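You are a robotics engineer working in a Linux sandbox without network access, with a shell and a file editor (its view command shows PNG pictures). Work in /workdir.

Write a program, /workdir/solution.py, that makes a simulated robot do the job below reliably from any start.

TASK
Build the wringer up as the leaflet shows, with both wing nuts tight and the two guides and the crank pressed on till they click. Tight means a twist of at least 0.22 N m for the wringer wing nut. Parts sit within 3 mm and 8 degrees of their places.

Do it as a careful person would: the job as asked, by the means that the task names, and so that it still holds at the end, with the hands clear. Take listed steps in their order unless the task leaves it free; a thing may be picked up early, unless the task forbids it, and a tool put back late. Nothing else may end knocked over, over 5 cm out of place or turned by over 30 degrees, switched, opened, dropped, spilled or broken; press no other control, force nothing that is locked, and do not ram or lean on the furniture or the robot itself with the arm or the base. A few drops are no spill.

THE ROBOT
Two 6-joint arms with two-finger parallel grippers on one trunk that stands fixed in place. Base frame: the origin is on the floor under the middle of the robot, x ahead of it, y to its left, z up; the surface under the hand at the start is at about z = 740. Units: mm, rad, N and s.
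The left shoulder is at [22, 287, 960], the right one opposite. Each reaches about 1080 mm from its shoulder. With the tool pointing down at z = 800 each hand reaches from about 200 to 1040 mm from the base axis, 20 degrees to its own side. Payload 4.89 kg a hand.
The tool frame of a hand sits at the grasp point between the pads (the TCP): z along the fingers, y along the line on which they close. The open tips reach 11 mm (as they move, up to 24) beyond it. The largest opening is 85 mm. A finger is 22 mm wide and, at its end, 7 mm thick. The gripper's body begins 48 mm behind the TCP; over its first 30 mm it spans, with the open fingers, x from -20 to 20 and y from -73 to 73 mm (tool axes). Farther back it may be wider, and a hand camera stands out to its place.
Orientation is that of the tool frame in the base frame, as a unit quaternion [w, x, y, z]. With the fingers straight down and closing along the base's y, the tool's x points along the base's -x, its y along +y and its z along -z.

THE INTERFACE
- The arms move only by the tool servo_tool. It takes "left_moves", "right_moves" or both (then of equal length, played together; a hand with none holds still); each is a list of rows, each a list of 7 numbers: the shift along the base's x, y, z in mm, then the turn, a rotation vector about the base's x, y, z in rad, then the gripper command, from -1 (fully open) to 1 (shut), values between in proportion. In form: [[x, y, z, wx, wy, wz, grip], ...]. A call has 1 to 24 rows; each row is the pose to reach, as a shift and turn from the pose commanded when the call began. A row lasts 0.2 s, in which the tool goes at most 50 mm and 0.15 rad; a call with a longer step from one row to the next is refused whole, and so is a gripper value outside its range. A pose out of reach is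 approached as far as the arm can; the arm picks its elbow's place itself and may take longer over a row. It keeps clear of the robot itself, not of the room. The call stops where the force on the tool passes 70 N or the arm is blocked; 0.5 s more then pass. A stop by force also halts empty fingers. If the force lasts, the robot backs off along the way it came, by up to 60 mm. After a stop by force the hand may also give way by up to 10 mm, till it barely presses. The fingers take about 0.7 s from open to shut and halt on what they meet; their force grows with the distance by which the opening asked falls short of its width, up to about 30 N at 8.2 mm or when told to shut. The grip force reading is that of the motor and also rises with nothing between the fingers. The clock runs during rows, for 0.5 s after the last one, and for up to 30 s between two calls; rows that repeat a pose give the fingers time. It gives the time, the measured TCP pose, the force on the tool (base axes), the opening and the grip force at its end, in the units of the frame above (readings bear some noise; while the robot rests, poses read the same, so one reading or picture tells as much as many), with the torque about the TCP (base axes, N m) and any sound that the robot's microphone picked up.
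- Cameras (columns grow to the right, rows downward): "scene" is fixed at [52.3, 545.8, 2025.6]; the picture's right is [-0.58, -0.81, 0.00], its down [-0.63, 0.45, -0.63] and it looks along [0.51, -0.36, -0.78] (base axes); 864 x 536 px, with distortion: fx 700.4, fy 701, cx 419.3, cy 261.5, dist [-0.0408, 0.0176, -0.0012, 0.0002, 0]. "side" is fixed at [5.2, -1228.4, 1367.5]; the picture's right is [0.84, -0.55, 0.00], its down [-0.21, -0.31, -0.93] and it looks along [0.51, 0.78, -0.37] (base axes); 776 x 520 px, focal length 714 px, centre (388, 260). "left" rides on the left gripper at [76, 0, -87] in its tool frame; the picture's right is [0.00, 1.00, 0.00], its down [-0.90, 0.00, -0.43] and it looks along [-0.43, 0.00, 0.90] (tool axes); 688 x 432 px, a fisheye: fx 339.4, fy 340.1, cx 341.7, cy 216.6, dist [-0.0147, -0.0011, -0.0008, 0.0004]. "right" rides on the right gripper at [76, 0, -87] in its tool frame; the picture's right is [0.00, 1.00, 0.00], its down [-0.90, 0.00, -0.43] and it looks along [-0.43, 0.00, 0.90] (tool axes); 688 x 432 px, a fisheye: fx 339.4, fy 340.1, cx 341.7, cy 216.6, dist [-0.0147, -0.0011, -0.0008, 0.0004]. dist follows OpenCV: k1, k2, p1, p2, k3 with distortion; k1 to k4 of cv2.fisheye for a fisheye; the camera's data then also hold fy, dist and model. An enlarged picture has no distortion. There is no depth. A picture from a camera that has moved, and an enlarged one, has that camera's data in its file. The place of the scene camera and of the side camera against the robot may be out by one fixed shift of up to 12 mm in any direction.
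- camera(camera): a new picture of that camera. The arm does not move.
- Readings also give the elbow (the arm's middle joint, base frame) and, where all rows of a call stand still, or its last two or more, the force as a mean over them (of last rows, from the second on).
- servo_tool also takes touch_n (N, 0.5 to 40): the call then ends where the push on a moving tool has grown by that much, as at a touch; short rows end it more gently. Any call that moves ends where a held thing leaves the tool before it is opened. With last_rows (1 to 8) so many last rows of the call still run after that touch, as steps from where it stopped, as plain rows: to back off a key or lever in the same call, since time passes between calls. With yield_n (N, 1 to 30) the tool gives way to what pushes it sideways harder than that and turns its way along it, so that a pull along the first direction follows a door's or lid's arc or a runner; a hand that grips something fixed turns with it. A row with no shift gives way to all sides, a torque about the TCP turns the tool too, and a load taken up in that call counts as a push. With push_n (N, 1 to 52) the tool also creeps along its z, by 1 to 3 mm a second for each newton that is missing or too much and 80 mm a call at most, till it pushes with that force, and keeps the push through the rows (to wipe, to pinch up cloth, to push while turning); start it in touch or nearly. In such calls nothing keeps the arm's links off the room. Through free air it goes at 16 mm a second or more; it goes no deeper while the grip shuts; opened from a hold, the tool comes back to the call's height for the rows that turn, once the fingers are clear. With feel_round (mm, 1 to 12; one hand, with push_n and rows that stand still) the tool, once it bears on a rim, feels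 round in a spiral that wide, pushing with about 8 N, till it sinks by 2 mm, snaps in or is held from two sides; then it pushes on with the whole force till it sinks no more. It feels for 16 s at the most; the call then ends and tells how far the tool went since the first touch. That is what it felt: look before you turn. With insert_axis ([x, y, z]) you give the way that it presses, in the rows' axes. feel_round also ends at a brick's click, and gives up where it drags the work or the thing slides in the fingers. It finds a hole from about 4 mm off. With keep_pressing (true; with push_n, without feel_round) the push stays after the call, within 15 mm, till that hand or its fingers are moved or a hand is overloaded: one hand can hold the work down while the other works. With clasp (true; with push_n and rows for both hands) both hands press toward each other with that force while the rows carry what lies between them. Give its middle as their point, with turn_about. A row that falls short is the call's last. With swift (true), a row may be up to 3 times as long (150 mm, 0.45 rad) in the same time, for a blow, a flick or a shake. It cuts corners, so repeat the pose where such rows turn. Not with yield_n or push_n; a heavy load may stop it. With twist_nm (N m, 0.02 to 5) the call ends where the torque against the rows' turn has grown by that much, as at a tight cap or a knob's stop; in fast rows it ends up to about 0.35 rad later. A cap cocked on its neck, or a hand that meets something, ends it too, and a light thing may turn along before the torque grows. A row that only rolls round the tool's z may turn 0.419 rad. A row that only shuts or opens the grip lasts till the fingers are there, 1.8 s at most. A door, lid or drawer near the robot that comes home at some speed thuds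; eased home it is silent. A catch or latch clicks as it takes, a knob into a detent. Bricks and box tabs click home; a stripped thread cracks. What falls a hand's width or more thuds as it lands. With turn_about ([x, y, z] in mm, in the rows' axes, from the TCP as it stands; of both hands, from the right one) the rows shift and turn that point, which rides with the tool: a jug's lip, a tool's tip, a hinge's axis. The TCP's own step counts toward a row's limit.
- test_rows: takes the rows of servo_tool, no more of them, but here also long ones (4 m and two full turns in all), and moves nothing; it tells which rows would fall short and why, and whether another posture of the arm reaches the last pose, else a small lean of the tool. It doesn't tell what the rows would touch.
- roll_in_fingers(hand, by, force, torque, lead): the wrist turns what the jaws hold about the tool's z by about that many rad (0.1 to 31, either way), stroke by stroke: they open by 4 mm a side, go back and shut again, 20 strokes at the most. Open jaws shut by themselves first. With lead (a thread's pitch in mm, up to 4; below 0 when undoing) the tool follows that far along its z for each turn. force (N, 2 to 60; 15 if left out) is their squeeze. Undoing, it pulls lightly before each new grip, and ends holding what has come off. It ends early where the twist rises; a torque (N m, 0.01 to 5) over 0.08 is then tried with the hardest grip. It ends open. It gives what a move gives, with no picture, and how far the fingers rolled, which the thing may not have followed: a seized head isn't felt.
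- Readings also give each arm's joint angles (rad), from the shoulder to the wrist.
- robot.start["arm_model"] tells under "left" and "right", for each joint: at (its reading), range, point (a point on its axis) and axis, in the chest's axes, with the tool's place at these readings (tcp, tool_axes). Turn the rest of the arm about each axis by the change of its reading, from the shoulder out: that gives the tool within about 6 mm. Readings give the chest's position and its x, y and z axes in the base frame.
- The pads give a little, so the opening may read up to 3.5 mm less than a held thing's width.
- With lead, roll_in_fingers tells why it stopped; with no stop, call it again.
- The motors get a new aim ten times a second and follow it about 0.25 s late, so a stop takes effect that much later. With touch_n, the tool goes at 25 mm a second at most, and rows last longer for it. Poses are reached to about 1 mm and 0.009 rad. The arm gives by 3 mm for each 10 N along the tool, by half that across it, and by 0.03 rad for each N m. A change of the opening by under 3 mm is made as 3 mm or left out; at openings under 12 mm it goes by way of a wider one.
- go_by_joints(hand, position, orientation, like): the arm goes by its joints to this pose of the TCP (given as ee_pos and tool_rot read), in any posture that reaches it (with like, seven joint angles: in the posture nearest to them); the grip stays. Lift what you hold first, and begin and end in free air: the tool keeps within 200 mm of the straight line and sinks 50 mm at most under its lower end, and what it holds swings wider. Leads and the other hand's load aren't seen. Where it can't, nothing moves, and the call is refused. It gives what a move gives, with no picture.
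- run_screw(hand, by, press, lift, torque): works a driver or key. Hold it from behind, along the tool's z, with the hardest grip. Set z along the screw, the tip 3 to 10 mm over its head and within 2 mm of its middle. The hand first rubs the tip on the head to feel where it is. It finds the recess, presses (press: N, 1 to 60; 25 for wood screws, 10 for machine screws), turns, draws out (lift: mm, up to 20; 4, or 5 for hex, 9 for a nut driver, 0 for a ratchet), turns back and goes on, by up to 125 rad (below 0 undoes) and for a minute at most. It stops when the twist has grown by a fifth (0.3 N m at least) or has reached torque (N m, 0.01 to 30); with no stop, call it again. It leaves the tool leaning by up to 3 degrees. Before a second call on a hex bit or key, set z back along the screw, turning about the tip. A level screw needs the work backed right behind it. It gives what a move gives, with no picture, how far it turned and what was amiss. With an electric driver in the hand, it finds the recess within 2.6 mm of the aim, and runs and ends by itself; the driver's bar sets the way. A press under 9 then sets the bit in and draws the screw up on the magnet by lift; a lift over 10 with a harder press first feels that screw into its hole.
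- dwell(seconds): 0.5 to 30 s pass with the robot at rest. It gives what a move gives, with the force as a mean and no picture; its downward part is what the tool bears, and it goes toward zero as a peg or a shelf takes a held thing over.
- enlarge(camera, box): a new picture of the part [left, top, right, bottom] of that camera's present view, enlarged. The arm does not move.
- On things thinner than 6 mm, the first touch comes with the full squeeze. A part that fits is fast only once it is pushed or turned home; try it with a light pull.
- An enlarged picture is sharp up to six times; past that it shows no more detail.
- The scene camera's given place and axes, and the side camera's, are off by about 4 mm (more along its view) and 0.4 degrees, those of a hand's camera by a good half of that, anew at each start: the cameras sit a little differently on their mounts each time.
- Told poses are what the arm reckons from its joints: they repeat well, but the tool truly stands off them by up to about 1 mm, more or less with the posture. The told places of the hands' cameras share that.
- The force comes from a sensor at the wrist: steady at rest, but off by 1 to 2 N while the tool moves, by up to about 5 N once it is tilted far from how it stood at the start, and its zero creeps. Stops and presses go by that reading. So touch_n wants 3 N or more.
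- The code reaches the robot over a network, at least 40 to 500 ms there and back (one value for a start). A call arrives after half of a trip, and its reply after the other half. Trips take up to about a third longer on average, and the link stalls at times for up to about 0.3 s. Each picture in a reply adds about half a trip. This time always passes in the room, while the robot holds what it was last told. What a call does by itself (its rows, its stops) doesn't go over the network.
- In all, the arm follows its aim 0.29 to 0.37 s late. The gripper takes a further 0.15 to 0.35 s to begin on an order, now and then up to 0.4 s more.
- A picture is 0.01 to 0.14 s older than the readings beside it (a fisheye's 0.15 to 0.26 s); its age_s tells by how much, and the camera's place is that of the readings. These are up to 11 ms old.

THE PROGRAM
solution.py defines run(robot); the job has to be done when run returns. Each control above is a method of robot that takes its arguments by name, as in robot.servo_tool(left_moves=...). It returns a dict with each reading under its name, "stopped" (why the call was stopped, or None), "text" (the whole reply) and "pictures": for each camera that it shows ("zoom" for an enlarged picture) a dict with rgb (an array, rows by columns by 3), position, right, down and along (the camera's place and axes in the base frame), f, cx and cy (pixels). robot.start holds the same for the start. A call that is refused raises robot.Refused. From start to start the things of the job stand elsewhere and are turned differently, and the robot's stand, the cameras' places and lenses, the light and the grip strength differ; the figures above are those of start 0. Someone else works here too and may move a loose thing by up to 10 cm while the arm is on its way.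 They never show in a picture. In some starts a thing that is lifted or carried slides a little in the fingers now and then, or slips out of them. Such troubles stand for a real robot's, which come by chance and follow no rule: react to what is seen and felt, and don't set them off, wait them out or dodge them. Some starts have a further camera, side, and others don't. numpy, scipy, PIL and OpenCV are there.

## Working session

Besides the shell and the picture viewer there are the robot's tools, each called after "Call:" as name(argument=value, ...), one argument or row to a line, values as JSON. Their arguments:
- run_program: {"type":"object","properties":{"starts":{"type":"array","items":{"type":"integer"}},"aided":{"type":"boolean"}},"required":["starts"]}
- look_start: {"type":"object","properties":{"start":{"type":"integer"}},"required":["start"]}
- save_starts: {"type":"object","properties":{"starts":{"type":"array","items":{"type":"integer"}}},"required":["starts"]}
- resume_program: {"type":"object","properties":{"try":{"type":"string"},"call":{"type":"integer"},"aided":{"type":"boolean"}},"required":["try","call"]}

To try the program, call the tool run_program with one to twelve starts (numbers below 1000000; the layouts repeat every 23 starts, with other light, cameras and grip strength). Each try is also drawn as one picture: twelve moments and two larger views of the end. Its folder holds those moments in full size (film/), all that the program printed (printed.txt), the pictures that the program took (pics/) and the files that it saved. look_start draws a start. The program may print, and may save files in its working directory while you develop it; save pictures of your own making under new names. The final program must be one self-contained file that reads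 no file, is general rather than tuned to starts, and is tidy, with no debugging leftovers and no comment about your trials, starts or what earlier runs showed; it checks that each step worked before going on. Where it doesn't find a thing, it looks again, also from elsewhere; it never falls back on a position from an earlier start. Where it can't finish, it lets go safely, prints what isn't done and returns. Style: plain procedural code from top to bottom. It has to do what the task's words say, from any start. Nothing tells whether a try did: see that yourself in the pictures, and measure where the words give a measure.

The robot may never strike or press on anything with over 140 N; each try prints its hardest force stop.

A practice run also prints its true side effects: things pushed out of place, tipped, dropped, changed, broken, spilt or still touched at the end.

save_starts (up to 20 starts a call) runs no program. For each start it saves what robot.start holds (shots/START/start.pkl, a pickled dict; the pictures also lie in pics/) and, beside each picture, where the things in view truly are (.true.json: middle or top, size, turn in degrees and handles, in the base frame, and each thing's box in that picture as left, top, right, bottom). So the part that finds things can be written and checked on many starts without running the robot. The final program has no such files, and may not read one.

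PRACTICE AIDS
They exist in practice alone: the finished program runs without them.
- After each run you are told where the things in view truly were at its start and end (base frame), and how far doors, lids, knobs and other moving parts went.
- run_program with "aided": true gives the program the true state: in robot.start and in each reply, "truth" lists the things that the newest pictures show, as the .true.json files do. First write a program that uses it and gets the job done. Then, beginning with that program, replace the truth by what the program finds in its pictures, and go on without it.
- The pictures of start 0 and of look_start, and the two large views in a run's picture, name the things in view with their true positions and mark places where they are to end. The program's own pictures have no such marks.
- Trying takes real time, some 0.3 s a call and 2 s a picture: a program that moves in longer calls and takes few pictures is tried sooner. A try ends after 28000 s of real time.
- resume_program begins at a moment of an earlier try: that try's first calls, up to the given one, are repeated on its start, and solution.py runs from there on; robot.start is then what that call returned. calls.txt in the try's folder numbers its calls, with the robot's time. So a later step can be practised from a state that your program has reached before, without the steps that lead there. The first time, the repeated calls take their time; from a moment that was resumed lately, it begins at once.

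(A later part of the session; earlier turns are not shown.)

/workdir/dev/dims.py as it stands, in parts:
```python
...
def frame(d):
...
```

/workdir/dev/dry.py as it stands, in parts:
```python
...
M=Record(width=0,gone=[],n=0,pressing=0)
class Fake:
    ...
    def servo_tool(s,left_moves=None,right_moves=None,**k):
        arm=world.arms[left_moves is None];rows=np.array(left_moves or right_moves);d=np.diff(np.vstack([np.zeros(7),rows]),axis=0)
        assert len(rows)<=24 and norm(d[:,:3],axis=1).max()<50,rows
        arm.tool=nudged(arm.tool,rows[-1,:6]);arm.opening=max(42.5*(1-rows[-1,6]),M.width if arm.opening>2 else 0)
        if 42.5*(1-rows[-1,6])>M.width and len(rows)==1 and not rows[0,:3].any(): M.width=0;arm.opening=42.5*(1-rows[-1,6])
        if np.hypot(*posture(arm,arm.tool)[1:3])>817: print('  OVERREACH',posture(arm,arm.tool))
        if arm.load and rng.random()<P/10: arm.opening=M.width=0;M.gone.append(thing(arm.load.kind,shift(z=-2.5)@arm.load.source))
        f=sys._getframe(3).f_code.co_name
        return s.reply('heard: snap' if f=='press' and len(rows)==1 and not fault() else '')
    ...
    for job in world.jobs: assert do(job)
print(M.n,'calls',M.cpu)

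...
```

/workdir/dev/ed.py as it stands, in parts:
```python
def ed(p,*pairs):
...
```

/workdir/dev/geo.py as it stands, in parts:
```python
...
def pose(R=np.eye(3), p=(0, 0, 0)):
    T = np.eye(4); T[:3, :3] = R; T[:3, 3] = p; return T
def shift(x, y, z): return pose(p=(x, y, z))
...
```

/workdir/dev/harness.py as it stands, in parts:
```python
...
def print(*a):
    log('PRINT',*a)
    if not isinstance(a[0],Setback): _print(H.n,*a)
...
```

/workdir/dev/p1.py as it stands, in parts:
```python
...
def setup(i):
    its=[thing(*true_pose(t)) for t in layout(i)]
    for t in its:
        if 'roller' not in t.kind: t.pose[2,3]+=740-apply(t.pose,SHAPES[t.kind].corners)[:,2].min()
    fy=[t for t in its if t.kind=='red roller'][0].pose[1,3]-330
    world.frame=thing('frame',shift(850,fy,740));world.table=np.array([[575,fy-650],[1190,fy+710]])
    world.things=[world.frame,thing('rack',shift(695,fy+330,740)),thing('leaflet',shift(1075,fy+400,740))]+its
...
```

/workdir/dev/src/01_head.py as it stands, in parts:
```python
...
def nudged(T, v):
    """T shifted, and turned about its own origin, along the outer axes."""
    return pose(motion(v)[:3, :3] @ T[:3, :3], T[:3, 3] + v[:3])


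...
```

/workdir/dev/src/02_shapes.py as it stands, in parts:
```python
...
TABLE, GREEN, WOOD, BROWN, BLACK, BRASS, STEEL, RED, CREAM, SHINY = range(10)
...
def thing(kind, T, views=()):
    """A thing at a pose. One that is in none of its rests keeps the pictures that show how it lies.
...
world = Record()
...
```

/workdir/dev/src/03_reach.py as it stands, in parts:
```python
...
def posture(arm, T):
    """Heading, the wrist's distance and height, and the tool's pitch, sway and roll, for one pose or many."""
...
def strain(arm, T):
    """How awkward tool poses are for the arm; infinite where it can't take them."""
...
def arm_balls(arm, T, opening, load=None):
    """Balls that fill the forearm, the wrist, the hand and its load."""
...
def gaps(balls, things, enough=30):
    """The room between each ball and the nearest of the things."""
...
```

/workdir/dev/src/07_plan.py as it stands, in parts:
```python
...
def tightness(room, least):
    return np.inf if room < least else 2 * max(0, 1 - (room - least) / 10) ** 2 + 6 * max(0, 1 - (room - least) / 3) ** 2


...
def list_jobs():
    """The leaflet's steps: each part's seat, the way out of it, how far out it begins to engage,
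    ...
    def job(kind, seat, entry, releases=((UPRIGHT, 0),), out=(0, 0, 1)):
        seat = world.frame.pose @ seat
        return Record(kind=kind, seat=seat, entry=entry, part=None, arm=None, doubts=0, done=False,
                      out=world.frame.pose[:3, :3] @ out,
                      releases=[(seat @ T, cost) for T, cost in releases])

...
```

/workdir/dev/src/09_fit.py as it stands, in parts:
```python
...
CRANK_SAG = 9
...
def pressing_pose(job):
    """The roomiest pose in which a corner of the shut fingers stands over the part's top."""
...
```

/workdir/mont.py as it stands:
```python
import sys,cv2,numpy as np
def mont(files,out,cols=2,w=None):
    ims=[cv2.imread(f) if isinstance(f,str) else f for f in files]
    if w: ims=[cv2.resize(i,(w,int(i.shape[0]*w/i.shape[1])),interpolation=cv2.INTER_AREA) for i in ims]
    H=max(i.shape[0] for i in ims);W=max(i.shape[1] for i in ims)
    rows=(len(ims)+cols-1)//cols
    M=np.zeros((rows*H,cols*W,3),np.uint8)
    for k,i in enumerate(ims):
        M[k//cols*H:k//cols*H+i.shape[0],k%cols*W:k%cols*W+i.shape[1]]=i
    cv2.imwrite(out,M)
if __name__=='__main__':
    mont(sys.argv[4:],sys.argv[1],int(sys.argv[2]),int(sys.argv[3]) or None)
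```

```bash
cd /workdir; cat dev/src/07_plan.py
```

```text
# ---------------------------------------------------------------- holds, and the way to a good one

def holds(rest, yaw, width, points, depth, tilts, fits=False, cost=0.0, skew=32):
    """Holds on a part that lies as in rest.

    The jaws close along y turned by yaw; the fingers lean by each tilt and reach that deep below
    each point. With fits, the part can be fitted from these holds. Shutting jaws turn a part
    straight that lies askew by up to skew degrees.
    """
    found = []
    for point, tilt, flip in product(points, {s * t for t in tilts for s in SIDES}, (0, 180)):
        lean = np.sin(np.radians(tilt))
        tool = (shift(*point) @ inv(rest) @ turn("z", yaw) @ shift(8.8 * lean, 0, 11 * abs(lean) - depth)
                @ turn("y", -tilt) @ turn("z", flip) @ DOWN @ shift(z=-tip(width)))
        found.append(Record(tool=tool, standing=tool, width=width, fits=fits, skew=skew,
                            cost=cost + norm(np.subtract(point, points[0])) / 50 + (tilt / 60) ** 2))
    return found


LEANS = (0, 7, 15, 22, 30, 38, 45, 53)
WING_SPAN, HUB_HEIGHT, HUB_RADIUS = 33.6, 9.5, 7.8


def block_holds(top, depth, peg=0):
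    return (holds(UPRIGHT, 90, 31.4, [(0, y, top) for y in (0, -11, 11)], depth, (0, 5, 10, 15, 20), True)
            + holds(UPRIGHT, 90, 31.4, [(0, y, top) for y in (0, -11, 11)], 24, LEANS, cost=0.2)
            + holds(UPRIGHT, 0, 42.7, [(x, 0, top) for x in (-10, 10)], 26, LEANS, cost=0.5, skew=0)
            + holds(turn("x", 180), 90, 31.4, [(0, y, 0) for y in (0, -11, 11)], 24, LEANS[4:], cost=1)
            + holds(ON_SIDE, 90, 31.4, [(0, 21.3, top - 12)], 24, LEANS[::2], cost=0.5)
            + holds(turn("y", 90), 0, 42.7, [(-15.7, 0, top - 14)], 22, LEANS[::2], cost=0.7, skew=8)
            + holds(turn("y", 90), 90, top + peg, [(-15.7, 0, (top + peg) / 2)], 26, LEANS[::2], cost=1, skew=0))


def bar_holds(width):
    return (holds(UPRIGHT, 0, width, [(x, 0, 12) for x in (0, -20, 20)], 10.5, LEANS, True)
            + holds(UPRIGHT, 0, width, [(x, 0, 12) for x in (-40, 40)], 10.5, LEANS, True, cost=3))


def hub_holds():
    """Holds on the edge of a lying nut's hub, clear of its wings.

    To stand the nut up, the hand tips it till its foot touches the table beside the lower finger.
    """
    found = []
    for tilt, flip in product([0] + [s * t for t in LEANS[2:] for s in SIDES], (0, 180)):
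        tool = (shift(7 * np.sign(tilt), 2.9, HUB_HEIGHT / 2) @ inv(ON_SIDE) @ turn("z", flip) @ DOWN
                @ shift(z=-tip(HUB_HEIGHT)))
        tipped = shift(0, -HUB_RADIUS, 4) @ turn("x", 35) @ shift(y=HUB_RADIUS)
        found.append(Record(tool=turn("z", tilt) @ tool, standing=turn("z", tilt) @ tipped @ tool,
                            width=HUB_HEIGHT, fits=False, skew=16, cost=bool(tilt) + (tilt / 90) ** 2))
    return found


ROLLER_HOLDS = holds(ON_SIDE, 90, 40, [(0, 0, z) for z in (0, -15, 15)], 11, (0, 10, 20, 30, 40), True, skew=0)
HOLDS = {
    "trough": holds(UPRIGHT, 0, 55, [(x, 0, 24) for x in (0, -18, 18)], 19, (0, 7, 14, 21, 30, 45), True),
    "axle block": block_holds(57, 12),
    "cream roller": ROLLER_HOLDS,
    "red roller": ROLLER_HOLDS,
    "pressure block": block_holds(29.4, 11, 11.7),
    "spring": (holds(UPRIGHT, 0, 19, [(0, 0, 31)], 13, (0, 7, 14, 21), True)
               + holds(UPRIGHT, 0, 19, [(0, 0, 31), (0, 0, 36)], 21, LEANS, cost=0.2)
               + holds(ON_SIDE, 90, 19, [(0, 0, 16)], 8, LEANS, cost=0.5)),
    "yoke": (bar_holds(30)
             + holds(UPRIGHT, 90, 23.7, [(UPRIGHT_Y, s * 25.5, 12) for s in SIDES], 10.5, LEANS[5:], cost=1, skew=0)
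             + holds(turn("x", 180), 90, 23.7, [(UPRIGHT_Y, s * 25.5, 0) for s in SIDES], 10.5, LEANS[5:], cost=1, skew=0)),
    "wing nut": (holds(UPRIGHT, 90, WING_SPAN, [(0, 0, 13)], 9, (0,), True, skew=0)
                 + holds(ON_SIDE, 90, WING_SPAN, [(0, 0, 13)], 6.5, LEANS[3:], skew=0)
                 + holds(ON_SIDE, 90, WING_SPAN, [(0, 0, 13)], 6.5, LEANS[:3], cost=1.5, skew=0)
                 + holds(turn("x", 121), 90, WING_SPAN, [(0, 0, 12)], 4, LEANS, cost=1, skew=0)
                 + hub_holds()),
    "feed board": bar_holds(42),
    "guide": (holds(UPRIGHT, 0, 21.8, [(0, 0, 33)], 27, (20, 27, 34), True)
              + holds(turn("x", 93.5), 90, 21.8, [(0, 0, 13.5)], 8.7, LEANS)
              + holds(turn("x", 93.5), 0, 33, [(0, 0, 16.4)], 8.3, LEANS, cost=0.6, skew=8)),
    "crank": (holds(HANDLE_UP, 0, 23.8, [(0, 0, 15)], 11, (20, 27, 34, 41), True)
              + holds(ON_SIDE, 0, 7.4, [(36, 0, 21.1)], 9, LEANS, cost=0.3)
              + holds(inv(ON_SIDE), 0, 7.4, [(36, 0, 21.1)], 9, LEANS, cost=0.3)
              + holds(ON_SIDE, 90, 24, [(65, 0, 62)], 9, LEANS, cost=1)
              + holds(inv(ON_SIDE), 90, 24, [(65, 0, 62)], 9, LEANS, cost=1)),
}
HOLDS = {kind: [hold for hold in options
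                if gaps(placed_balls(hold.tool, hand_balls(round(hold.width) + 4)), [thing(kind, UPRIGHT)]).min() > 0.7]
         for kind, options in HOLDS.items()}

JAW_PLAY = 10

# Ways to come at a part: how far askew, how much wider than the hold the jaws open, and the cost.
APPROACHES = [(0, JAW_PLAY, 0), (0, 5.5, 3)] + [(s * a, 6 + 0.7 * a, 2.5 + a / 8) for a in (8, 16, 24, 32) for s in SIDES]


def tightness(room, least):
    return np.inf if room < least else 2 * max(0, 1 - (room - least) / 10) ** 2 + 6 * max(0, 1 - (room - least) / 3) ** 2


def tool_poses(kind, T, putting=False):
    """The tool's poses that take a part at T, or put it there, by symmetry and hold."""
    return (T @ SYMMETRIES[kind])[:, None] @ [hold.standing if putting and T[2, 2] > 0.99 else hold.tool for hold in HOLDS[kind]]


def reach_costs(kind, tools):
    """How awkward such poses are, by arm, symmetry and hold."""
    widths, costs = np.array([(hold.width, hold.cost) for hold in HOLDS[kind]]).T
    rise = tools[..., 2, :]
    lowest = rise[..., 3] + tip(widths) * rise[..., 2] - 11 * abs(rise[..., 0]) - (widths / 2 + 12) * abs(rise[..., 1])
    costs = np.where(lowest > world.table_z, costs + 4 * rise[..., 1] ** 2, np.inf)
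    return costs + [strain(arm, tools.reshape(-1, 4, 4)).reshape(costs.shape) for arm in world.arms]


def table_cost(arm, tool, opening, things, load=None):
    """How tight it is for the hand to come down to the table in this pose, and to rise with the load."""
    balls = arm_balls(arm, tool, opening)
    if (balls[:, 2] - 1.15 * balls[:, 3]).min() < world.table_z or gaps(balls, things, 2).min() < 1.5:
        return np.inf
    way = way_off(arm, tool, OVER_ALL, load)
    return tightness(min(room_along(arm, way[:2], opening, things), room_along(arm, way[2:], opening, things, load)), 1.5)


def grasps(item):
    """The tool's poses on a part as it lies, for each approach in turn, and their reach costs."""
    square, tools, costs = tool_poses(item.kind, item.pose), [], []
    pivots = square[..., :3, 3] + 17 * square[..., :3, 2]
    for skew, _, cost in APPROACHES:
        tools.append(turn("z", skew) @ square)
        tools[-1][..., :3, 3] += pivots - apply(turn("z", skew), pivots)
        costs.append(reach_costs(item.kind, tools[-1]) + [cost if abs(skew) <= hold.skew else np.inf for hold in HOLDS[item.kind]])
    return np.concatenate(tools), np.concatenate(costs, axis=1)


def approach(item, index):
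    return APPROACHES[index // len(SYMMETRIES[item.kind])]


def mistrust(tool):
    """A cost for a tool pose that has been tried more than once for the present job."""
    return 4 * max(0, sum(norm((tool - T) * (100, 100, 100, 1)) < 30 for T in world.tried) - 1)


def grasp_cost(arm, item, tool, hold, index, things):
    """How tight it is to take the part with one of its grasps."""
    skew, play, _ = approach(item, index)
    load = Record(kind=item.kind, grip=inv(hold.tool))
    cost = table_cost(arm, tool, hold.width + play, things, load) + mistrust(tool)
    if skew and cost < np.inf:
        turned = placed_balls(tool @ load.grip, SHAPES[item.kind].balls)
        if hold.width + play > 85 or room_along(arm, [tool], hold.width + play, [item]) < 1.5 or gaps(turned, things).min() < 0:
            return np.inf
    return cost


def access(item, things):
    """The cost of the easiest grasp on a part."""
    tools, costs = grasps(item)
    best = np.inf
    for a, s, h in zip(*np.unravel_index(costs.argsort(axis=None), costs.shape)):
        if costs[a, s, h] >= best - 0.5:
            break
        best = min(best, costs[a, s, h] + grasp_cost(world.arms[a], item, tools[s, h], HOLDS[item.kind][h], s, things))
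    return best


def standoff(job, T):
    """How far a part at T is out of its seat."""
    return (T[:3, 3] - job.seat[:3, 3]) @ job.out


def clear_of(job):
    """How far out of its seat a part is free of the frame."""
    return job.entry + (35 if job.kind == "spring" else 10)


def seat_cost(arm, job, tool, hold, things):
    """How tight it is to bring a part with this hold to where it is let go."""
    load = Record(kind=job.kind, grip=inv(hold.tool))
    length = clear_of(job) - standoff(job, tool @ load.grip)
    way = [shift(*job.out * d) @ tool for d in np.linspace(0, length, int(length / 15) + 2)]
    cost = strain(arm, way[-1]) + tightness(room_along(arm, way, hold.width + 6, things), 0.5)
    if cost < np.inf:
        cost += tightness(room_along(arm, way_up(arm, way[-1], OVER_ALL, load), hold.width, things, load), 3)
    return cost


def free_spots(item, things):
    """Free spots of the table for a part, each with a cost for being out of the way, near the edge or beyond the frame."""
    (x0, y0), (x1, y1) = world.table
    grid = np.array([(x, y, world.table_z + 5, 0) for x in np.arange(x0 + 70, (x0 + x1) / 2 + 40, 20)
                     for y in np.arange(y0 + 90, y1 - 90, 20)])
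    grid = grid[gaps(grid, [other for other in things if other.needs_room], 300) > 110 + SHAPES[item.kind].radius]
    merit = gaps(grid, things, 110) - 0.2 * abs(grid[:, 0] - x0 - 190) - 0.04 * abs(grid[:, 1] - world.frame.pose[1, 3])
    found = []
    for _ in range(12):
        spot = grid[merit.argmax()]
        merit[norm(grid - spot, axis=1) < 110] = -np.inf
        detour = norm(spot[:2] - middle(item)[:2]) + abs(spot[1] - world.frame.pose[1, 3])
        edge = min(spot[0] - x0, spot[1] - y0, y1 - spot[1], 190)
        beyond = gaps(rod(middle(item), spot[:3], 10), [world.frame]).min() < 0
        found.append((spot[:2], detour / 400 + (190 - edge) / 50 + 1.5 * beyond))
    return found


def stages(item, things):
    """Poses in which a part may be put down, each with the cost of its spot and for being cramped."""
    form, found = SHAPES[item.kind], []
    for (spot, cost), (rest, yaws, doubt) in product(free_spots(item, things), RESTS[item.kind][:1 if "roller" in item.kind else None]):
        for yaw in yaws[::4 if form.radius > 80 else 2] if doubt < 0.06 else ():
            T = shift(*spot, world.table_z + 2.5) @ turn("z", yaw) @ rest
            balls = placed_balls(T, form.balls)
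            if balls[:, 0].min() > world.table[0, 0] + 15 and (room := gaps(balls, things, 70).min()) > 10:
                found.append((T, cost + 2 + 3 * (1 - room / 70) ** 2 + 100 * doubt))
    return found


def cheapest_chain(links, tolls, seated, early):
    """The cheapest way from place 0 to a seated one, as (arm, place, hold) for each taking and letting go.

    links holds the costs by arm, place and hold. With early, the first leg may not end at the seat.
    """
    onward = np.where(seated, tolls, np.inf)
    for _ in range(4):
        held = (links + onward[:, None]).min(1, keepdims=True)
        onward = np.where(seated, tolls, tolls + (links + held).min((0, 2)))
    chain, place, totals = [], 0, []
    while not seated[place]:
        sums = links[:, place, None] + links + np.where(seated & (early and not chain), np.inf, onward)[:, None]
        if sums.min() == np.inf:
            return [], np.inf
        a, goal, h = np.unravel_index(sums.argmin(), sums.shape)
        chain, place, totals = chain + [(a, place, h), (a, goal, h)], goal, totals + [sums.min()]
    return chain, totals[0]


def plan(item, job, early=False):
    """The first of the easiest series of picks that gets the part to its seat, or None.

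    Gives the arm, the hold, the tool's pose on the part and the jaws' opening, the pose to bring
    the part to, whether that is at the seat, and the cost of the whole series.
    """
    things, options = besides(item), HOLDS[item.kind]
    places = job.releases + stages(item, things)
    tools, costs = ([entry] for entry in grasps(item))
    tools += [tool_poses(item.kind, T, True) for T, _ in places]
    costs += [reach_costs(item.kind, poses) for poses in tools[1:]]
    seated = np.array([0 < n <= len(job.releases) for n in range(len(tools))])
    tolls = np.array([np.inf] + [toll for _, toll in places])
    links, checked = np.stack([cost.min(1) for cost in costs], axis=1), set()
    links[:, seated[:, None] & [not hold.fits for hold in options]] = np.inf
    while True:
        chain, total = cheapest_chain(links, tolls, seated, early)
        chain = [(a, n, costs[n][a, :, h].argmin(), h) for a, n, h in chain]
        if checked >= set(chain):
            break
        for a, n, s, h in sorted(set(chain) - checked, key=lambda link: link[1]):
            arm, tool, hold = world.arms[a], tools[n][s, h], options[h]
            if n == 0:
                extra = grasp_cost(arm, item, tool, hold, s, things)
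            elif seated[n]:
                extra = seat_cost(arm, job, tool, hold, built_before(job) if early else things)
            else:
                extra = table_cost(arm, tool, hold.width + JAW_PLAY, things, Record(kind=item.kind, grip=inv(hold.tool)))
            checked.add((a, n, s, h))
            costs[n][a, s, h] += extra
            links[a, n, h] = costs[n][a, :, h].min()
            if extra > 0:
                break
    if not chain:
        return None
    (a, _, s, h), (_, n, t, _) = chain[:2]
    skew, play, _ = approach(item, s)
    if (skew or item.views) and seated[n] and "roller" not in item.kind:
        return plan(item, job, True)
    return Record(arm=world.arms[a], hold=options[h], grasp=inv(item.pose) @ tools[0][s, h],
                  opening=options[h].width + play, goal=tools[n][t, h] @ inv(options[h].tool),
                  last=seated[n], rough=False, cost=total)


# Tool poses with the finger tips about the origin, from all sides and at several heights, and their costs.
ROUGH_GRASPS = [(shift(z=height) @ turn("z", heading) @ turn("y", tilt) @ turn("x", sway) @ DOWN @ shift(z=4 - tip(20)),
                 height / 6 + (tilt / 45) ** 2 + (sway / 20) ** 2)
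                for heading, tilt, sway, height in product(range(0, 360, 18), range(-51, 52, 17), (-25, 0, 25), (-2, 2, 7, 14))]


def rough_grasps(item):
    """Tool poses that take a part as it comes, round its middle or along its length: poses, widths and costs."""
    form = SHAPES[item.kind]
    body, edges = apply(item.pose, np.vstack(form.inner)), apply(item.pose, form.points[::3])
    ahead = np.linalg.svd(body - body.mean(0), full_matrices=False)[2][0]
    found = []
    for offset in (0,) if small(item) else (0, -25, 25):
        point = body[np.argsort(norm(body - body.mean(0) - offset * ahead, axis=1))[:len(body) // (1 if small(item) else 8)]].mean(0)
        about = shift(*point) @ turn("z", np.degrees(np.arctan2(ahead[1], ahead[0])))
        for T, cost in ROUGH_GRASPS:
            x, y, z = apply(inv(about @ T), np.vstack([body, edges])).T
            gripped = (abs(x) < 10) & (z < tip(20) - 1) & (z > -20)
            if gripped[:len(body)].mean() > 0.1 * min(1, 25 / form.radius):
                y = y[(abs(x) < 12) & (z < tip(20) + 2) | small(item)]
                found.append((about @ T @ shift(y=(y.min() + y.max()) / 2), np.ptp(y), cost + np.ptp(y) / 8 + abs(offset) / 20))
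    return map(np.array, zip(*found))


def landings(item, things):
    """Poses on free spots of the table from which a part settles by itself, the best first."""
    form, found = SHAPES[item.kind], []
    tipping = between(item.pose, settled(item.kind, item.pose)[0][0])[3:]
    for angle, (spot, _) in product((0.6, 0.35, 0), sorted(free_spots(item, things), key=lambda entry: entry[1])):
        T = nudged(item.pose, np.r_[0, 0, 0, unit(tipping) * min(angle, norm(tipping))])
        T = shift(*spot - apply(T, form.middle)[:2], world.table_z + 2.5 - apply(T, form.corners)[:, 2].min()) @ T
        if over_table(apply(T, form.corners)).all() and gaps(placed_balls(T, form.balls), things).min() > 20:
            found.append(T)
    return found


def plan_rescue(item):
    """How a part, however it lies, is taken as it comes and put where it can settle, or None."""
    things, best = besides(item), Record(cost=np.inf)
    if min(gap(thing(item.kind, shift(z=z) @ item.pose), things) for z in range(15, OVER_ALL, 10)) < -4 and not small(item):
        return None
    goals, (tools, widths, costs) = landings(item, things), rough_grasps(item)
    costs = np.array([strain(arm, tools) + costs for arm in world.arms])
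    for a, g in zip(*np.unravel_index(costs.argsort(axis=None), costs.shape)):
        if costs[a, g] >= best.cost - 0.5:
            break
        arm, tool, opening = world.arms[a], tools[g], min(85, widths[g] + 14)
        cost = costs[a, g] + mistrust(tool) + table_cost(arm, tool, opening, things)
        if (cost < best.cost and table_cost(arm, tool, widths[g] / 2, things) < np.inf
                and room_along(arm, way_off(arm, tool, OVER_ALL)[:4], opening, [item]) > 1.5):
            grasp = inv(item.pose) @ tool
            for goal in goals:
                if strain(arm, goal @ grasp) < np.inf and table_cost(arm, goal @ grasp, opening, things) < np.inf:
                    best = Record(arm=arm, hold=Record(tool=grasp, standing=grasp, width=widths[g]), grasp=grasp,
                                  opening=opening, goal=goal, last=False, rough=True, cost=cost)
                    break
    return best if best.cost < np.inf else None


def built_before(job):
    """The fixed things, and the parts that are in their seats when this job's turn comes."""
    earlier = takewhile(lambda other: other is not job, world.jobs)
    return [item for item in world.things if item.kind not in HOLDS] + [thing(other.kind, other.seat) for other in earlier]


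def shoved(item, point, stroke):
    """The poses that a part passes when a point of it is pushed over the table."""
    form, poses = SHAPES[item.kind], [item.pose]
    point, step = apply(inv(item.pose), point), stroke / 6
    for _ in range(6):
        centre = apply(poses[-1], form.middle)
        lever = (apply(poses[-1], point) - centre) * (1, 1, 0)
        spin = np.cross(lever, step) / (form.radius ** 2 / 3 + lever @ lever)
        poses.append(shift(*centre + step - np.cross(spin, lever)) @ motion([0, 0, 0, *spin]) @ shift(*-centre) @ poses[-1])
    return poses


@lru_cache(maxsize=None)
def pushers(opening):
    """Tool poses with a finger's tip closely over the origin, and the whole hand over its level."""
    found = []
    for heading, tilt, roll in product(range(0, 360, 20), (3, 6, 9, 13, 18, 25, 35, 45, 55), range(0, 360, 30)):
        T = turn("z", heading) @ turn("y", tilt) @ turn("z", roll) @ DOWN @ shift(0, opening / 2, -tip(opening))
        balls = placed_balls(T, hand_balls(opening))
        height = 2 - (balls[:, 2] - balls[:, 3]).min()
        if height - 9 * abs(T[2, 0]) < 9:
            found.append(shift(z=height) @ T)
    return np.array(found)


def shoving_pose(item, point, stroke, things, limit):
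    """How a finger best pushes a point of the part by the stroke: cost, arm, opening and first pose."""
    options, floor = [], max(world.table_z, apply(item.pose, SHAPES[item.kind].corners)[:, 2].min())
    for arm, opening in product(world.arms, (0, 85)):
        poses = shift(*point[:2], floor) @ pushers(opening)
        costs = np.maximum(strain(arm, poses), strain(arm, shift(*stroke) @ poses)) + 4 + 4 * poses[:, 2, 2] + opening / 85
        options += [(cost, arm, opening, T) for cost, T in zip(costs, poses)]
    best = (limit, None, None, None)
    for cost, arm, opening, T in sorted(options, key=lambda option: option[0]):
        if cost >= best[0] - 0.5:
            break
        if gaps(arm_balls(arm, T, opening), things, 1).min() > 0:
            while (room := gaps(placed_balls(T, hand_balls(opening)), [item]).min()) < 3:
                T, cost = shift(*unit(stroke) * (room - 4)) @ T, cost + (4 - room) / 8
            cost += mistrust(T)
            for tool in (shift(*stroke * share) @ T for share in (0, 1, 0.5)):
                cost += table_cost(arm, tool, opening, things) / 2 if max(cost, strain(arm, tool)) < best[0] else np.inf
            best = min(best, (cost, arm, opening, T), key=lambda option: option[0])
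    return best


def strokes(item, lengths):
    """Pushes after which the part can be taken, the best first: cost, point, stroke."""
    things, form, options = besides(item), SHAPES[item.kind], []
    rim = apply(item.pose, form.points) - middle(item)
    room = min(2, gaps(placed_balls(item.pose, form.balls), things).min() - 1)
    for angle, share, length in product(range(0, 360, 30), (0, -0.7, 0.7) if form.radius > 50 else (0,), lengths):
        ahead, aside = turn("z", angle)[:3, :2].T
        line = np.interp(share, (-1, 1), ((rim @ aside).min(), (rim @ aside).max()))
        point = middle(item) + (rim[abs(rim @ aside - line) < 5] @ ahead).min() * ahead + line * aside
        poses = shoved(item, point, length * ahead)
        swept = np.vstack([placed_balls(T, form.balls) for T in poses])
        if over_table(swept).all() and gaps(swept, things).min() > room:
            options.append((access(thing(item.kind, poses[-1]), things) + length / 80, point, (length + 4) * ahead))
    return sorted((option for option in options if option[0] < np.inf), key=lambda option: option[0])


def plan_shove(item):
    """The push with a finger after which the part is easiest to take, or None."""
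    best = Record(cost=np.inf)
    for cost, point, stroke in strokes(item, (25, 50, 80)):
        if cost < best.cost:
            extra, arm, opening, start = shoving_pose(item, point, stroke, besides(item), best.cost - cost)
            if arm:
                best = Record(cost=cost + extra, arm=arm, opening=opening, grasp=inv(item.pose) @ start, stroke=stroke)
    return best if best.cost < np.inf else None


# Poses in which the feed board pushes along x at the origin: with its side, or with its lowered end.
BLADES = ([shift(-21, s * 80) @ turn("z", 90) for s in SIDES]
          + [turn("y", -slope) @ shift(103, 0, 6) @ turn("x", flip) @ shift(z=-6) for slope in (60, 75, 90) for flip in (0, 180)])


def plan_rake(item, board):
    """How the board pushes a part that no finger gets at: the first step with the board, and the stroke."""
    others = [other for other in besides(item) if other is not board]
    for (_, point, stroke), blade in product(strokes(item, (60, 120, 180, 260)), BLADES):
        start = shift(*point[:2], world.table_z + 3) @ turn("z", np.degrees(np.arctan2(stroke[1], stroke[0]))) @ blade
        while gaps(placed_balls(item.pose, SHAPES[item.kind].balls), [thing(board.kind, start)]).min() < 6:
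            start = shift(*-unit(stroke)) @ start
        poses = [shift(*stroke * share) @ start for share in np.linspace(0, 1, 13)]
        if (sum(reach_costs(board.kind, tool_poses(board.kind, T)) for T in poses[::6]).min() < np.inf
                and gaps(np.vstack([placed_balls(T, SHAPES[board.kind].balls) for T in poses]), others).min() > 4):
            job = Record(kind=board.kind, seat=poses[-1], out=-unit(stroke), entry=norm(stroke) - 10, releases=[(poses[-1], 0)])
            if step := plan(board, job):
                return step, stroke
    return None, None


def list_jobs():
    """The leaflet's steps: each part's seat, the way out of it, how far out it begins to engage,
    and the poses in which the hand may let go of it."""
    def job(kind, seat, entry, releases=((UPRIGHT, 0),), out=(0, 0, 1)):
        seat = world.frame.pose @ seat
        return Record(kind=kind, seat=seat, entry=entry, part=None, arm=None, doubts=0, done=False,
                      out=world.frame.pose[:3, :3] @ out,
                      releases=[(seat @ T, cost) for T, cost in releases])

    along = turn("z", 90)
    fork_top, red_z, yoke_top = SLOT_FLOOR + 57, AXLE_Z + 40, POST_TOP + 12
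    return [
        job("trough", shift(z=BASE_TOP) @ along, 6),
        *[job("axle block", shift(0, s * UPRIGHT_Y, SLOT_FLOOR) @ along, POST_TOP - SLOT_FLOOR,
              [(shift(z=z), z / 12) for z in (0, 6, 12, 20, 30)]) for s in SIDES],
        job("cream roller", shift(z=AXLE_Z) @ ON_SIDE, fork_top + 20 - AXLE_Z),
        job("red roller", shift(z=red_z) @ ON_SIDE, fork_top + 20 - red_z),
        *[job("pressure block", shift(0, s * UPRIGHT_Y, red_z + 6) @ along, POST_TOP - red_z - 6) for s in SIDES],
        *[job("spring", shift(0, s * UPRIGHT_Y, red_z + 35.4), 11.7, [(shift(z=z), z / 12) for z in (0, 4)])
          for s in SIDES],
        job("yoke", shift(z=POST_TOP) @ along, STUD_TOP - POST_TOP),
        *[job("wing nut", shift(-s * STUD_X, s * UPRIGHT_Y, yoke_top), STUD_TOP - yoke_top,
              [(shift(z=8) @ turn("y", -lean) @ turn("z", a), lean / 3) for a in range(0, 180, 30) for lean in (0, 1.5, 3, 4.5)])
          for s in SIDES],
        job("feed board", shift(PIN_X, 0, PIN_FOOT) @ along, PIN_TOP - PIN_FOOT,
            [(shift(z=21) @ turn("x", -a), a / 5) for a in (12, 14, 16, 18)]),
        *[job("guide", shift(PIN_X, s * PIN_Y, PIN_FOOT + 12), PIN_TOP - PIN_FOOT - 12, [(shift(z=1), 0)])
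          for s in SIDES],
        job("crank", shift(0, 14 - AXLE_END, AXLE_Z) @ ON_SIDE @ turn("z", -90), 14, out=(0, -1, 0))]
```

```bash
cd /workdir; cat dev/src/08_handle.py; cat dev/p1.py | head -60; cat dev/tl.py
```

```text
# ---------------------------------------------------------------- picking up and putting down

def edge_field(pic):
    """The direction of the edges at each pixel near the fingers, whichever side of them is the lighter."""
    per_mm = pic.f / 115
    smooth = cv2.GaussianBlur(pic.lab, (0, 0), 0.2 * per_mm)
    gx, gy = (cv2.Sobel(smooth, -1, *order) * per_mm / 8 for order in ((1, 0), (0, 1)))
    energy = (gx * gx + gy * gy).sum(2) + 1e-6
    scale = np.sqrt(energy * (cv2.GaussianBlur(energy, (0, 0), 1.5 * per_mm) + 4))
    field = np.dstack([(gx * gx - gy * gy).sum(2) / scale, 2 * (gx * gy).sum(2) / scale]).astype(np.float32)
    return field - cv2.GaussianBlur(field, (0, 0), 1.5 * per_mm)


def looks(pic, field, marks):
    """How the picture looks at these points, which are given in the camera's axes."""
    return unit(cv2.remap(field, project(pic, marks).astype(np.float32), None, cv2.INTER_LINEAR).ravel())


def take_over(arm, item, step):
    """Makes a part that the jaws have just shut on the arm's load, and notes how it looks in them."""
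    forget(item)
    level = turn("z", np.degrees(np.arctan2(-arm.tool[0, 1], arm.tool[1, 1])))
    source = item.pose @ step.grasp @ inv(step.hold.tool)
    held = thing(item.kind, arm.tool @ inv(step.hold.tool))
    held.pose = shift(*across(middle(thing(item.kind, source)) - middle(held), arm.tool[:3, 1])) @ held.pose
    pic = snap(arm, held)
    reaches = (6, 4, 3, 2, 1, 0.6, 0.4)[0 if apart(item.kind, source, item.pose) > 1 else 2:]
    held.pose, _ = refine([pic], held, world.things, (3, 1, 0.02, 0.01, 0.0003, 0.02), reaches, level)
    points = apply(held.pose, SHAPES[item.kind].points)
    points = apply(inv(pic.eye), points[in_view(pic, points, [held] + hand_things(pic.tool, pic.opening))])
    marks = points[:, None] + [(x, y, 0) for x, y in product(np.linspace(-1, 1, 7), repeat=2)]
    arm.load = Record(kind=item.kind, grip=inv(arm.tool) @ held.pose, hold=step.hold, shut=arm.opening,
                      marks=marks, look=looks(pic, edge_field(pic), marks), source=shift(z=2.5) @ source)


def measure_load(arm, strict=True):
    """Measures how far the load has slid in the fingers since it was last looked at. With strict, it has to be seen."""
    load, pic = arm.load, snap(arm, carried(arm))
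    field, up = edge_field(pic), pic.eye[2, :3]
    score, sunk = max((load.look @ looks(pic, field, load.marks - d * up) - 0.1 * (d != 0), d) for d in np.arange(-5, 14, 0.25))
    if score > 0.1:
        load.grip, load.marks = shift(*-sunk * arm.tool[2, :3]) @ load.grip, load.marks - sunk * up
        load.look = unit(load.look + looks(pic, field, load.marks))
    elif strict:
        raise Setback(f"the {load.kind} does not lie in the fingers as it should")


def has_room(arm, tool, opening, item=None):
    """Whether the hand can still come down to that pose."""
    others = [other for other in world.things if other is not item]
    return (np.hypot(*posture(arm, tool)[1:3]) < STRETCH + 1.5
            and room_along(arm, way_off(arm, tool, 105), opening, others, arm.load) > 0.5)


def come_down(item, step):
    """Brings the empty hand to its pose at the part, and measures the part on the way."""
    arm, planned = step.arm, item.pose
    level = max(105, level_of(arm, planned @ step.grasp) + 60)
    world.tried.append(planned @ step.grasp)
    travel(arm, way_off(arm, planned @ step.grasp, level)[-1], step.opening)
    look_around(arm)
    if not any(other is item for other in world.things):
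        raise Setback(f"the {item.kind} is not where it was")
    for short in (4, 0):
        measure(arm, item)
        if apart(item.kind, planned, item.pose) > 7 or norm(planned[2, :3] - item.pose[2, :3]) > 0.2:
            raise Setback(f"the {item.kind} lies otherwise than planned for")
        goal = shift(z=short) @ item.pose @ step.grasp
        if short and not has_room(arm, item.pose @ step.grasp, step.opening, item):
            raise Setback(f"there is no room to get at the {item.kind}")
        follow(arm, way_off(arm, goal, level)[::-1] if short else [goal], touch_n=5)
        if norm(between(arm.tool, goal)[:3]) > 3:
            raise unclear(item, f"the fingers met something on the way to the {item.kind}")


def shove(item, step):
    """Pushes a part over the table to where it can be taken."""
    come_down(item, step)
    follow(step.arm, [shift(*step.stroke) @ step.arm.aim], 0.1, touch_n=6)
    forget(item)
    follow(step.arm, [shift(*unit(step.stroke) * -8) @ step.arm.aim], 0.2)


def pick(item, step):
    arm = step.arm
    come_down(item, step)
    set_jaws(arm, 0)
    if not (arm.opening > 2.5 if step.rough else -5 < arm.opening - step.hold.width < 2.5):
        set_jaws(arm, step.opening)
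        raise unclear(item, f"the fingers did not get the {item.kind}")
    take_over(arm, item, step)
    if stopped := follow(arm, way_off(arm, arm.tool, level_of(arm, arm.tool, arm.load) + 20, arm.load)[1:], 0.4)["stopped"]:
        raise Setback(stopped)


def let_go(arm, play=JAW_PLAY):
    """Opens the jaws a little. Gives the thing that they held."""
    item = carried(arm)
    set_jaws(arm, max(arm.load.hold.width, arm.opening) + play)
    world.things.append(item)
    arm.load = None
    return item


def set_down(arm, goal):
    """Lowers the load till it touches the table, lets go, and sees how it came to lie.

    A finger that is under the part is drawn out sideways, which lets the part down on its foot.
    """
    height = apply(goal, SHAPES[arm.load.kind].corners)[:, 2].min() - world.table_z
    for push in (3, 5):
        if carried(arm).pose[2, 3] > goal[2, 3] + 3.5 - height:
            follow(arm, [shift(z=-3.5 - height) @ goal @ inv(arm.load.grip)], 0.05, touch_n=push)
    hold, under = arm.load.hold, abs(arm.tool[2, 1]) > 0.75
    item = let_go(arm, 6 if under else JAW_PLAY)
    if under:
        follow(arm, [shift(*-22 * unit(arm.tool[:2, 2])) @ arm.tool], 0.1)
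        goal = goal @ hold.tool @ inv(hold.standing)
    item.pose = shift(z=-2.5) @ goal
    follow(arm, way_off(arm, arm.tool, 105)[1:], 0.5)
    measure(arm, item)


def put(arm, goal):
    travel(arm, raised(arm, goal @ inv(arm.load.grip), 20, arm.load))
    measure_load(arm, False)
    look_around(arm)
    if not has_room(arm, goal @ inv(arm.load.grip), arm.load.hold.width + JAW_PLAY):
        raise Setback(f"there is no room to put the {arm.load.kind} down")
    set_down(arm, goal)


def put_back(arm):
    """Sets a load down where it came from."""
    travel(arm, raised(arm, arm.load.source @ inv(arm.load.grip), 40, arm.load))
    set_down(arm, arm.load.source)


def rake(arm, item, goal, stroke):
    """Pushes a part over the table with the board that the hand holds. The board's stroke ends at the goal."""
    start, planned = shift(*-stroke) @ goal, item.pose
    travel(arm, raised(arm, start @ inv(arm.load.grip), 40, arm.load))
    measure_load(arm)
    measure(arm, item)
    if apart(item.kind, planned, item.pose) > 5:
        raise Setback(f"the {item.kind} lies otherwise than planned for")
    bring(arm, [start], touch_n=5)
    if norm(between(carried(arm).pose, start)[:3]) > 4:
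        raise Setback(f"the board met something on the way to the {item.kind}")
    bring(arm, [goal], 0.1, touch_n=6)
    forget(item)
    world.last_seen = world.last_seen + stroke
    follow(arm, [shift(*unit(stroke) * -8) @ arm.aim], 0.2)
    put_back(arm)


from tl import *
import time,pickle
world.table_z=740;world.surveyed=True
world.arms=[Record(name=h,side=s,base=np.array([60,420*s,960.]),load=None) for h,s in(('left',1),('right',-1))]
def setup(i):
    its=[thing(*true_pose(t)) for t in layout(i)]
    for t in its:
        if 'roller' not in t.kind: t.pose[2,3]+=740-apply(t.pose,SHAPES[t.kind].corners)[:,2].min()
    fy=[t for t in its if t.kind=='red roller'][0].pose[1,3]-330
    world.frame=thing('frame',shift(850,fy,740));world.table=np.array([[575,fy-650],[1190,fy+710]])
    world.things=[world.frame,thing('rack',shift(695,fy+330,740)),thing('leaflet',shift(1075,fy+400,740))]+its
if __name__=='__main__':
  for i in map(int,sys.argv[1:]):
    setup(i);o=[];t0=time.time()
    for job in list_jobs():
        c=[t for t in world.things if t.kind==job.kind and not t.fitted]
        P=[(plan(t,job,[u for u in world.things if u is not t]),t) for t in c]
        p,t=min(P,key=lambda a:a[0].cost if a[0] else 1e9)
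        o.append(job.kind[:4]+':'+('NONE' if not p else f'{p.cost:.1f}'+''.join(('LR'[c[0]] if k%2==0 else '>')+f'{np.degrees(np.arccos(min(1,-T[2,2]))):.0f}' for k,(c,T) in enumerate(zip(p.chain,p.tools)))))
        t.pose=job.seat;t.fitted=True
    print(i,int(world.frame.pose[1,3]),round(time.time()-t0),*o,flush=True)
import sys,json,glob,os
sys.path.insert(0,'/workdir')
from mont import mont
exec(''.join(open(f).read() for f in sorted(glob.glob('/workdir/dev/src/*.py'))))
np.set_printoptions(precision=2,suppress=True,linewidth=200)
KIND={'drip trough':'trough','forked axle block':'axle block','cream driven roller':'cream roller','red top roller':'red roller','pale pressure block':'pressure block','steel coil spring':'spring','green top yoke':'yoke','beech feed board':'feed board','wringer wing nut':'wing nut','black cloth guide':'guide','wringer crank':'crank'}
def true_pose(t):
    k=KIND[t['name']];T=shift(*t['centre'])@turn('z',t['yaw'])
    if k=='wing nut': T=T@turn('x',90)
    if k=='guide': T=T@turn('y',94)
    if k=='crank': T=T@turn('x',86)
    if 'roller' in k: T=shift(*t['centre'])@turn('x',90)
    return k,T@shift(*-SHAPES[k].middle)
def raw(p):
    d=json.load(open(p+'.json'))
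    for k in ('position','right','down','along'): d[k]=np.array(d[k])
    d['rgb']=cv2.imread(p+'.png')[:,:,::-1].copy(); return d
def fake_arm(name): return Record(name=name,table_tint=None,camera_error=np.eye(4))
def loadpic(p,arm):
    d=raw(p);q=d[arm.name+'_tool_rot'];arm.tool=pose(Rotation.from_quat(q[1:]+q[:1]).as_matrix(),d[arm.name+'_ee_pos']);arm.opening=d[arm.name+'_opening']
    pic=picture(arm,d);pic.rgb=d['rgb'];return pic
def overlay(pic,items,others=[],text=''):
    im=pic.rgb[:,:,::-1].copy()
    for it in items:
        P,uv,n,c=outline(pic,it.kind,inv(pic.eye)@it.pose,others+(hand_things(pic.tool,pic.opening) if it.kind!='pad' else []))
        if len(P)<3: continue
        o,w=find_edges(pic,uv,n,c,np.full(len(P),4.))
        for a,b in zip(uv,w): cv2.circle(im,(int(a[0]*8),int(a[1]*8)),10,(255,255,0) if b>.2 else (0,0,255),-1,cv2.LINE_AA,3)
    cv2.putText(im,text,(5,30),0,1,(255,255,255),2);return im
def classes(pic):
    cols=np.array([(150,200,200),(0,160,0),(0,128,255),(40,60,140),(0,0,0),(0,255,255),(255,150,0),(0,0,255),(255,255,255),(255,0,255)],np.uint8)
    return cols[np.argmax([likeness(pic.tint,c)*(.9 if c in(STEEL,CREAM) else 1) for c in range(9)]+[np.full(pic.tint.shape[:2],.3)],0)]
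def layout(i):
    seen={}
    for f in glob.glob(f'/workdir/shots/{i}/pics/*.true.json'):
        d=json.load(open(f)); d=d if isinstance(d,list) else d.get('things',d)
        for t in d: seen[(t['name'],tuple(t['centre']))]=t
    return list(seen.values())
import pickle
def rundir(run): return glob.glob(f'/workdir/runs/{run:03d}_*')[0] if isinstance(run,int) else f'/workdir/runs/{run[0]:03d}_start{run[1]}'
def rec(run,n):
    """a recorded picture of a run: pic, arm; sets world.things"""
    d=rundir(run)
    st=sorted(glob.glob(d+'/state*.pkl'))
    if st: vars(world).update(pickle.load(open(st[0],'rb')))
    else: world.table_z=740;world.table=np.array([[500,-1400],[1150,1400]])
    shot,arm,world.things=pickle.load(open(f'{d}/r{n:04d}.pkl','rb'))
    shot['rgb']=cv2.imread(f'{d}/r{n:04d}.png')[:,:,::-1].copy()
    if world.things: world.frame=world.things[0]
    pic=picture(arm,shot);pic.rgb=shot['rgb'];return pic,arm
def recs(run): return [int(f[-8:-4]) for f in sorted(glob.glob(rundir(run)+'/r[0-9]*.pkl'))]
def mm(v): return np.round(v*np.array([1,1,1,57.3,57.3,57.3]),2)
def stream(f):
    with open(f,'rb') as o:
        while True:
            try: yield pickle.load(o)
            except Exception: return
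def shots(run,a,b):
    """recorded pictures (call, pic, things) of runs from 042 on"""
    d=rundir(run);vars(world).update(pickle.load(open(d+'/state0.pkl','rb')))
    for n,shot,arm,its in stream(d+'/recs.pkl'):
        if a<=n<=b:
            shot['rgb']=cv2.imdecode(shot['rgb'],1);pic=picture(arm,shot);pic.rgb=shot['rgb'];yield n,pic,its
```

```bash
cd /workdir/dev; cat > p15.py <<'EOF'
# press poses for the crank: how low does the arm come, by layout and arm
exec(open('tl.py').read());exec(open('p1.py').read().split("if __name__")[0].replace('from tl import *',''))
def lowest(arm,T,op=0):
    b=arm_balls(arm,T,op);big=b[:,3]>30
    k=(b[:,2]-b[:,3]);i=np.flatnonzero(big)[k[big].argmin()]
    return round(k[i]-740),b[i].round()[:2],b[i,3],round(k[~big].min()-740)
FY={}
for i in range(20):
    setup(i);FY[i]=round(world.frame.pose[1,3])
print(FY)
for fy in sorted(set(list(FY.values())))[::2]+[350]:
    setup(8);world.frame.pose=shift(850,fy,740);world.jobs=list_jobs();job=world.jobs[-1]
    world.things=[world.frame]+[thing(j.kind,j.seat) for j in world.jobs];job.part=world.things[-1]
    for arm in world.arms:
        world.tried=[];o=[]
        for n in range(5):
            job.arm=arm
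            try: T=pressing_pose(job)
            except Setback: o.append('none');break
            world.tried.append(T);P=shift(z=-9)@T
            if n%2==0: o.append(f'{posture(arm,P)[3:5].round()} {lowest(arm,P)}')
        print(fy,arm.name,*o,sep=' | ',flush=True)
EOF
time python3 p15.py
```

```text
{0: -100, 1: -100, 2: 0, 3: -150, 4: 50, 5: -100, 6: -150, 7: 50, 8: 350, 9: -50, 10: 50, 11: 50, 12: -100, 13: -150, 14: -50, 15: -150, 16: -150, 17: -100, 18: 50, 19: -100}
-150 | left | none
-150 | right | [-50.  48.] (98, array([ 881., -460.]), np.float64(42.0), 67) | [-50.  48.] (98, array([ 881., -460.]), np.float64(42.0), 54) | [-31.  54.] (106, array([ 850., -460.]), np.float64(42.0), 68)
-50 | left | none
-50 | right | [-45.  53.] (98, array([ 881., -360.]), np.float64(42.0), 67) | [-45.  53.] (98, array([ 881., -360.]), np.float64(42.0), 54) | [-15.  50.] (123, array([ 850., -350.]), np.float64(42.0), 69)
50 | left | none
50 | right | [-34.  50.] (112, array([ 889., -250.]), np.float64(42.0), 67) | [-34.  50.] (112, array([ 889., -250.]), np.float64(42.0), 67) | [-6. 52.] (123, array([ 850., -250.]), np.float64(42.0), 69)
350 | left | [ 4. 52.] (123, array([804.,  61.]), np.float64(42.0), 68) | [ 4. 52.] (123, array([804.,  61.]), np.float64(42.0), 68) | [-20.  41.] (136, array([850.,  61.]), np.float64(42.0), 70)
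350 | right | [70. 44.] (-11, array([701., -80.]), np.float64(42.0), 45) | [70. 44.] (-11, array([701., -80.]), np.float64(42.0), 45) | [48. 50.] (55, array([ 768., -207.]), np.float64(64.0), 54)
real	0m4.326s
user	0m4.326s
sys	0m0.103s
```

```bash
cd /workdir
cd dev; cat ed.py; cat > _p.py <<'EOF'
from ed import ed
ed('03','''def raised(arm, T, level, load=None):''','''def off_table(arm, T, opening):
    """Whether arm and hand are clear of the table top, the thicker links by a wider margin."""
    balls = arm_balls(arm, T, opening)
    return (balls[:, 2] - 1.15 * balls[:, 3]).min() > world.table_z


def raised(arm, T, level, load=None):''')
ed('07','''    balls = arm_balls(arm, tool, opening)
    if (balls[:, 2] - 1.15 * balls[:, 3]).min() < world.table_z or gaps(balls, things, 2).min() < 1.5:
''','''    if not off_table(arm, tool, opening) or gaps(arm_balls(arm, tool, opening), things, 2).min() < 1.5:
''','''    cost = strain(arm, way[-1]) + tightness(''','''    if not all(off_table(arm, T, hold.width + 6) for T in way):
        return np.inf
    cost = strain(arm, way[-1]) + tightness(''')
ed('09','''    least, T = min(((cost(T), T) for T in poses if strain(job.arm, T) < np.inf), key=lambda entry: entry[0], default=(np.inf, None))
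''','''    poses = [T for T in poses if strain(job.arm, T) < np.inf and off_table(job.arm, shift(z=-2 * CRANK_SAG) @ T, 0)]
    least, T = min(((cost(T), T) for T in poses), key=lambda entry: entry[0], default=(np.inf, None))
''')
EOF
python3 _p.py; python3 p15.py | tail -4; nproc; free -g | head -2
python3 - <<'EOF'
s=open('/workdir/dev/dry.py').read()
if 'M.low' not in s:
    s=s.replace("        arm.tool=nudged(arm.tool,rows[-1,:6]);","""        for row in rows if world.surveyed else ():
            b=arm_balls(arm,nudged(arm.tool,row[:6]),arm.opening);big=b[:,3]>12;lv=(b[big,2]-b[big,3]).min()-740;far=(b[:,0]+b[:,3]).max()
            who=[f.name for f in __import__('traceback').extract_stack()][-6:-2]
            if lv<getattr(M,'low',(999,))[0]: M.low=(round(lv,1),arm.name,who)
            if far>getattr(M,'far',(0,))[0]: M.far=(round(far),who)
        arm.tool=nudged(arm.tool,rows[-1,:6]);""")
    s=s.replace("print(M.n,'calls',M.cpu)","print('END',M.n,'calls',round(M.cpu),'lowest link',M.low,'farthest',M.far,'done',sum(j.done for j in world.jobs))")
    open('/workdir/dev/dry.py','w').write(s)
EOF
grep -l "blocked\|passed its limit" ../runs/0{36,37,38,39,41,42,43,44,45}_*/printed.txt 2>/dev/null
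```

```text
def ed(p,*pairs):
    p=p if '/' in p else __import__('glob').glob(f'/workdir/dev/src/{p}*')[0];s=open(p).read()
    for a,b in zip(pairs[::2],pairs[1::2]):
        if isinstance(a,tuple):
            i=s.index(a[0]);j=s.index(a[1],i+1) if a[1] else len(s);s=s[:i]+b+s[j:]
        else:
            assert a in s,a; s=s.replace(a,b)
    open(p,'w').write(s)
50 | left | none
50 | right | [-34.  50.] (112, array([ 889., -250.]), np.float64(42.0), 67) | [-34.  50.] (112, array([ 889., -250.]), np.float64(42.0), 67) | [-6. 52.] (123, array([ 850., -250.]), np.float64(42.0), 69)
350 | left | [ 4. 52.] (123, array([804.,  61.]), np.float64(42.0), 68) | [ 4. 52.] (123, array([804.,  61.]), np.float64(42.0), 68) | [-20.  41.] (136, array([850.,  61.]), np.float64(42.0), 70)
350 | right | [48. 50.] (55, array([ 768., -207.]), np.float64(64.0), 54) | [67. 26.] (19, array([649., -45.]), np.float64(42.0), 55) | [67. 26.] (19, array([649., -45.]), np.float64(42.0), 55)
2
               total        used        free      shared  buff/cache   available
Mem:               3           0           3           0           0           3
../runs/045_start215/printed.txt
```

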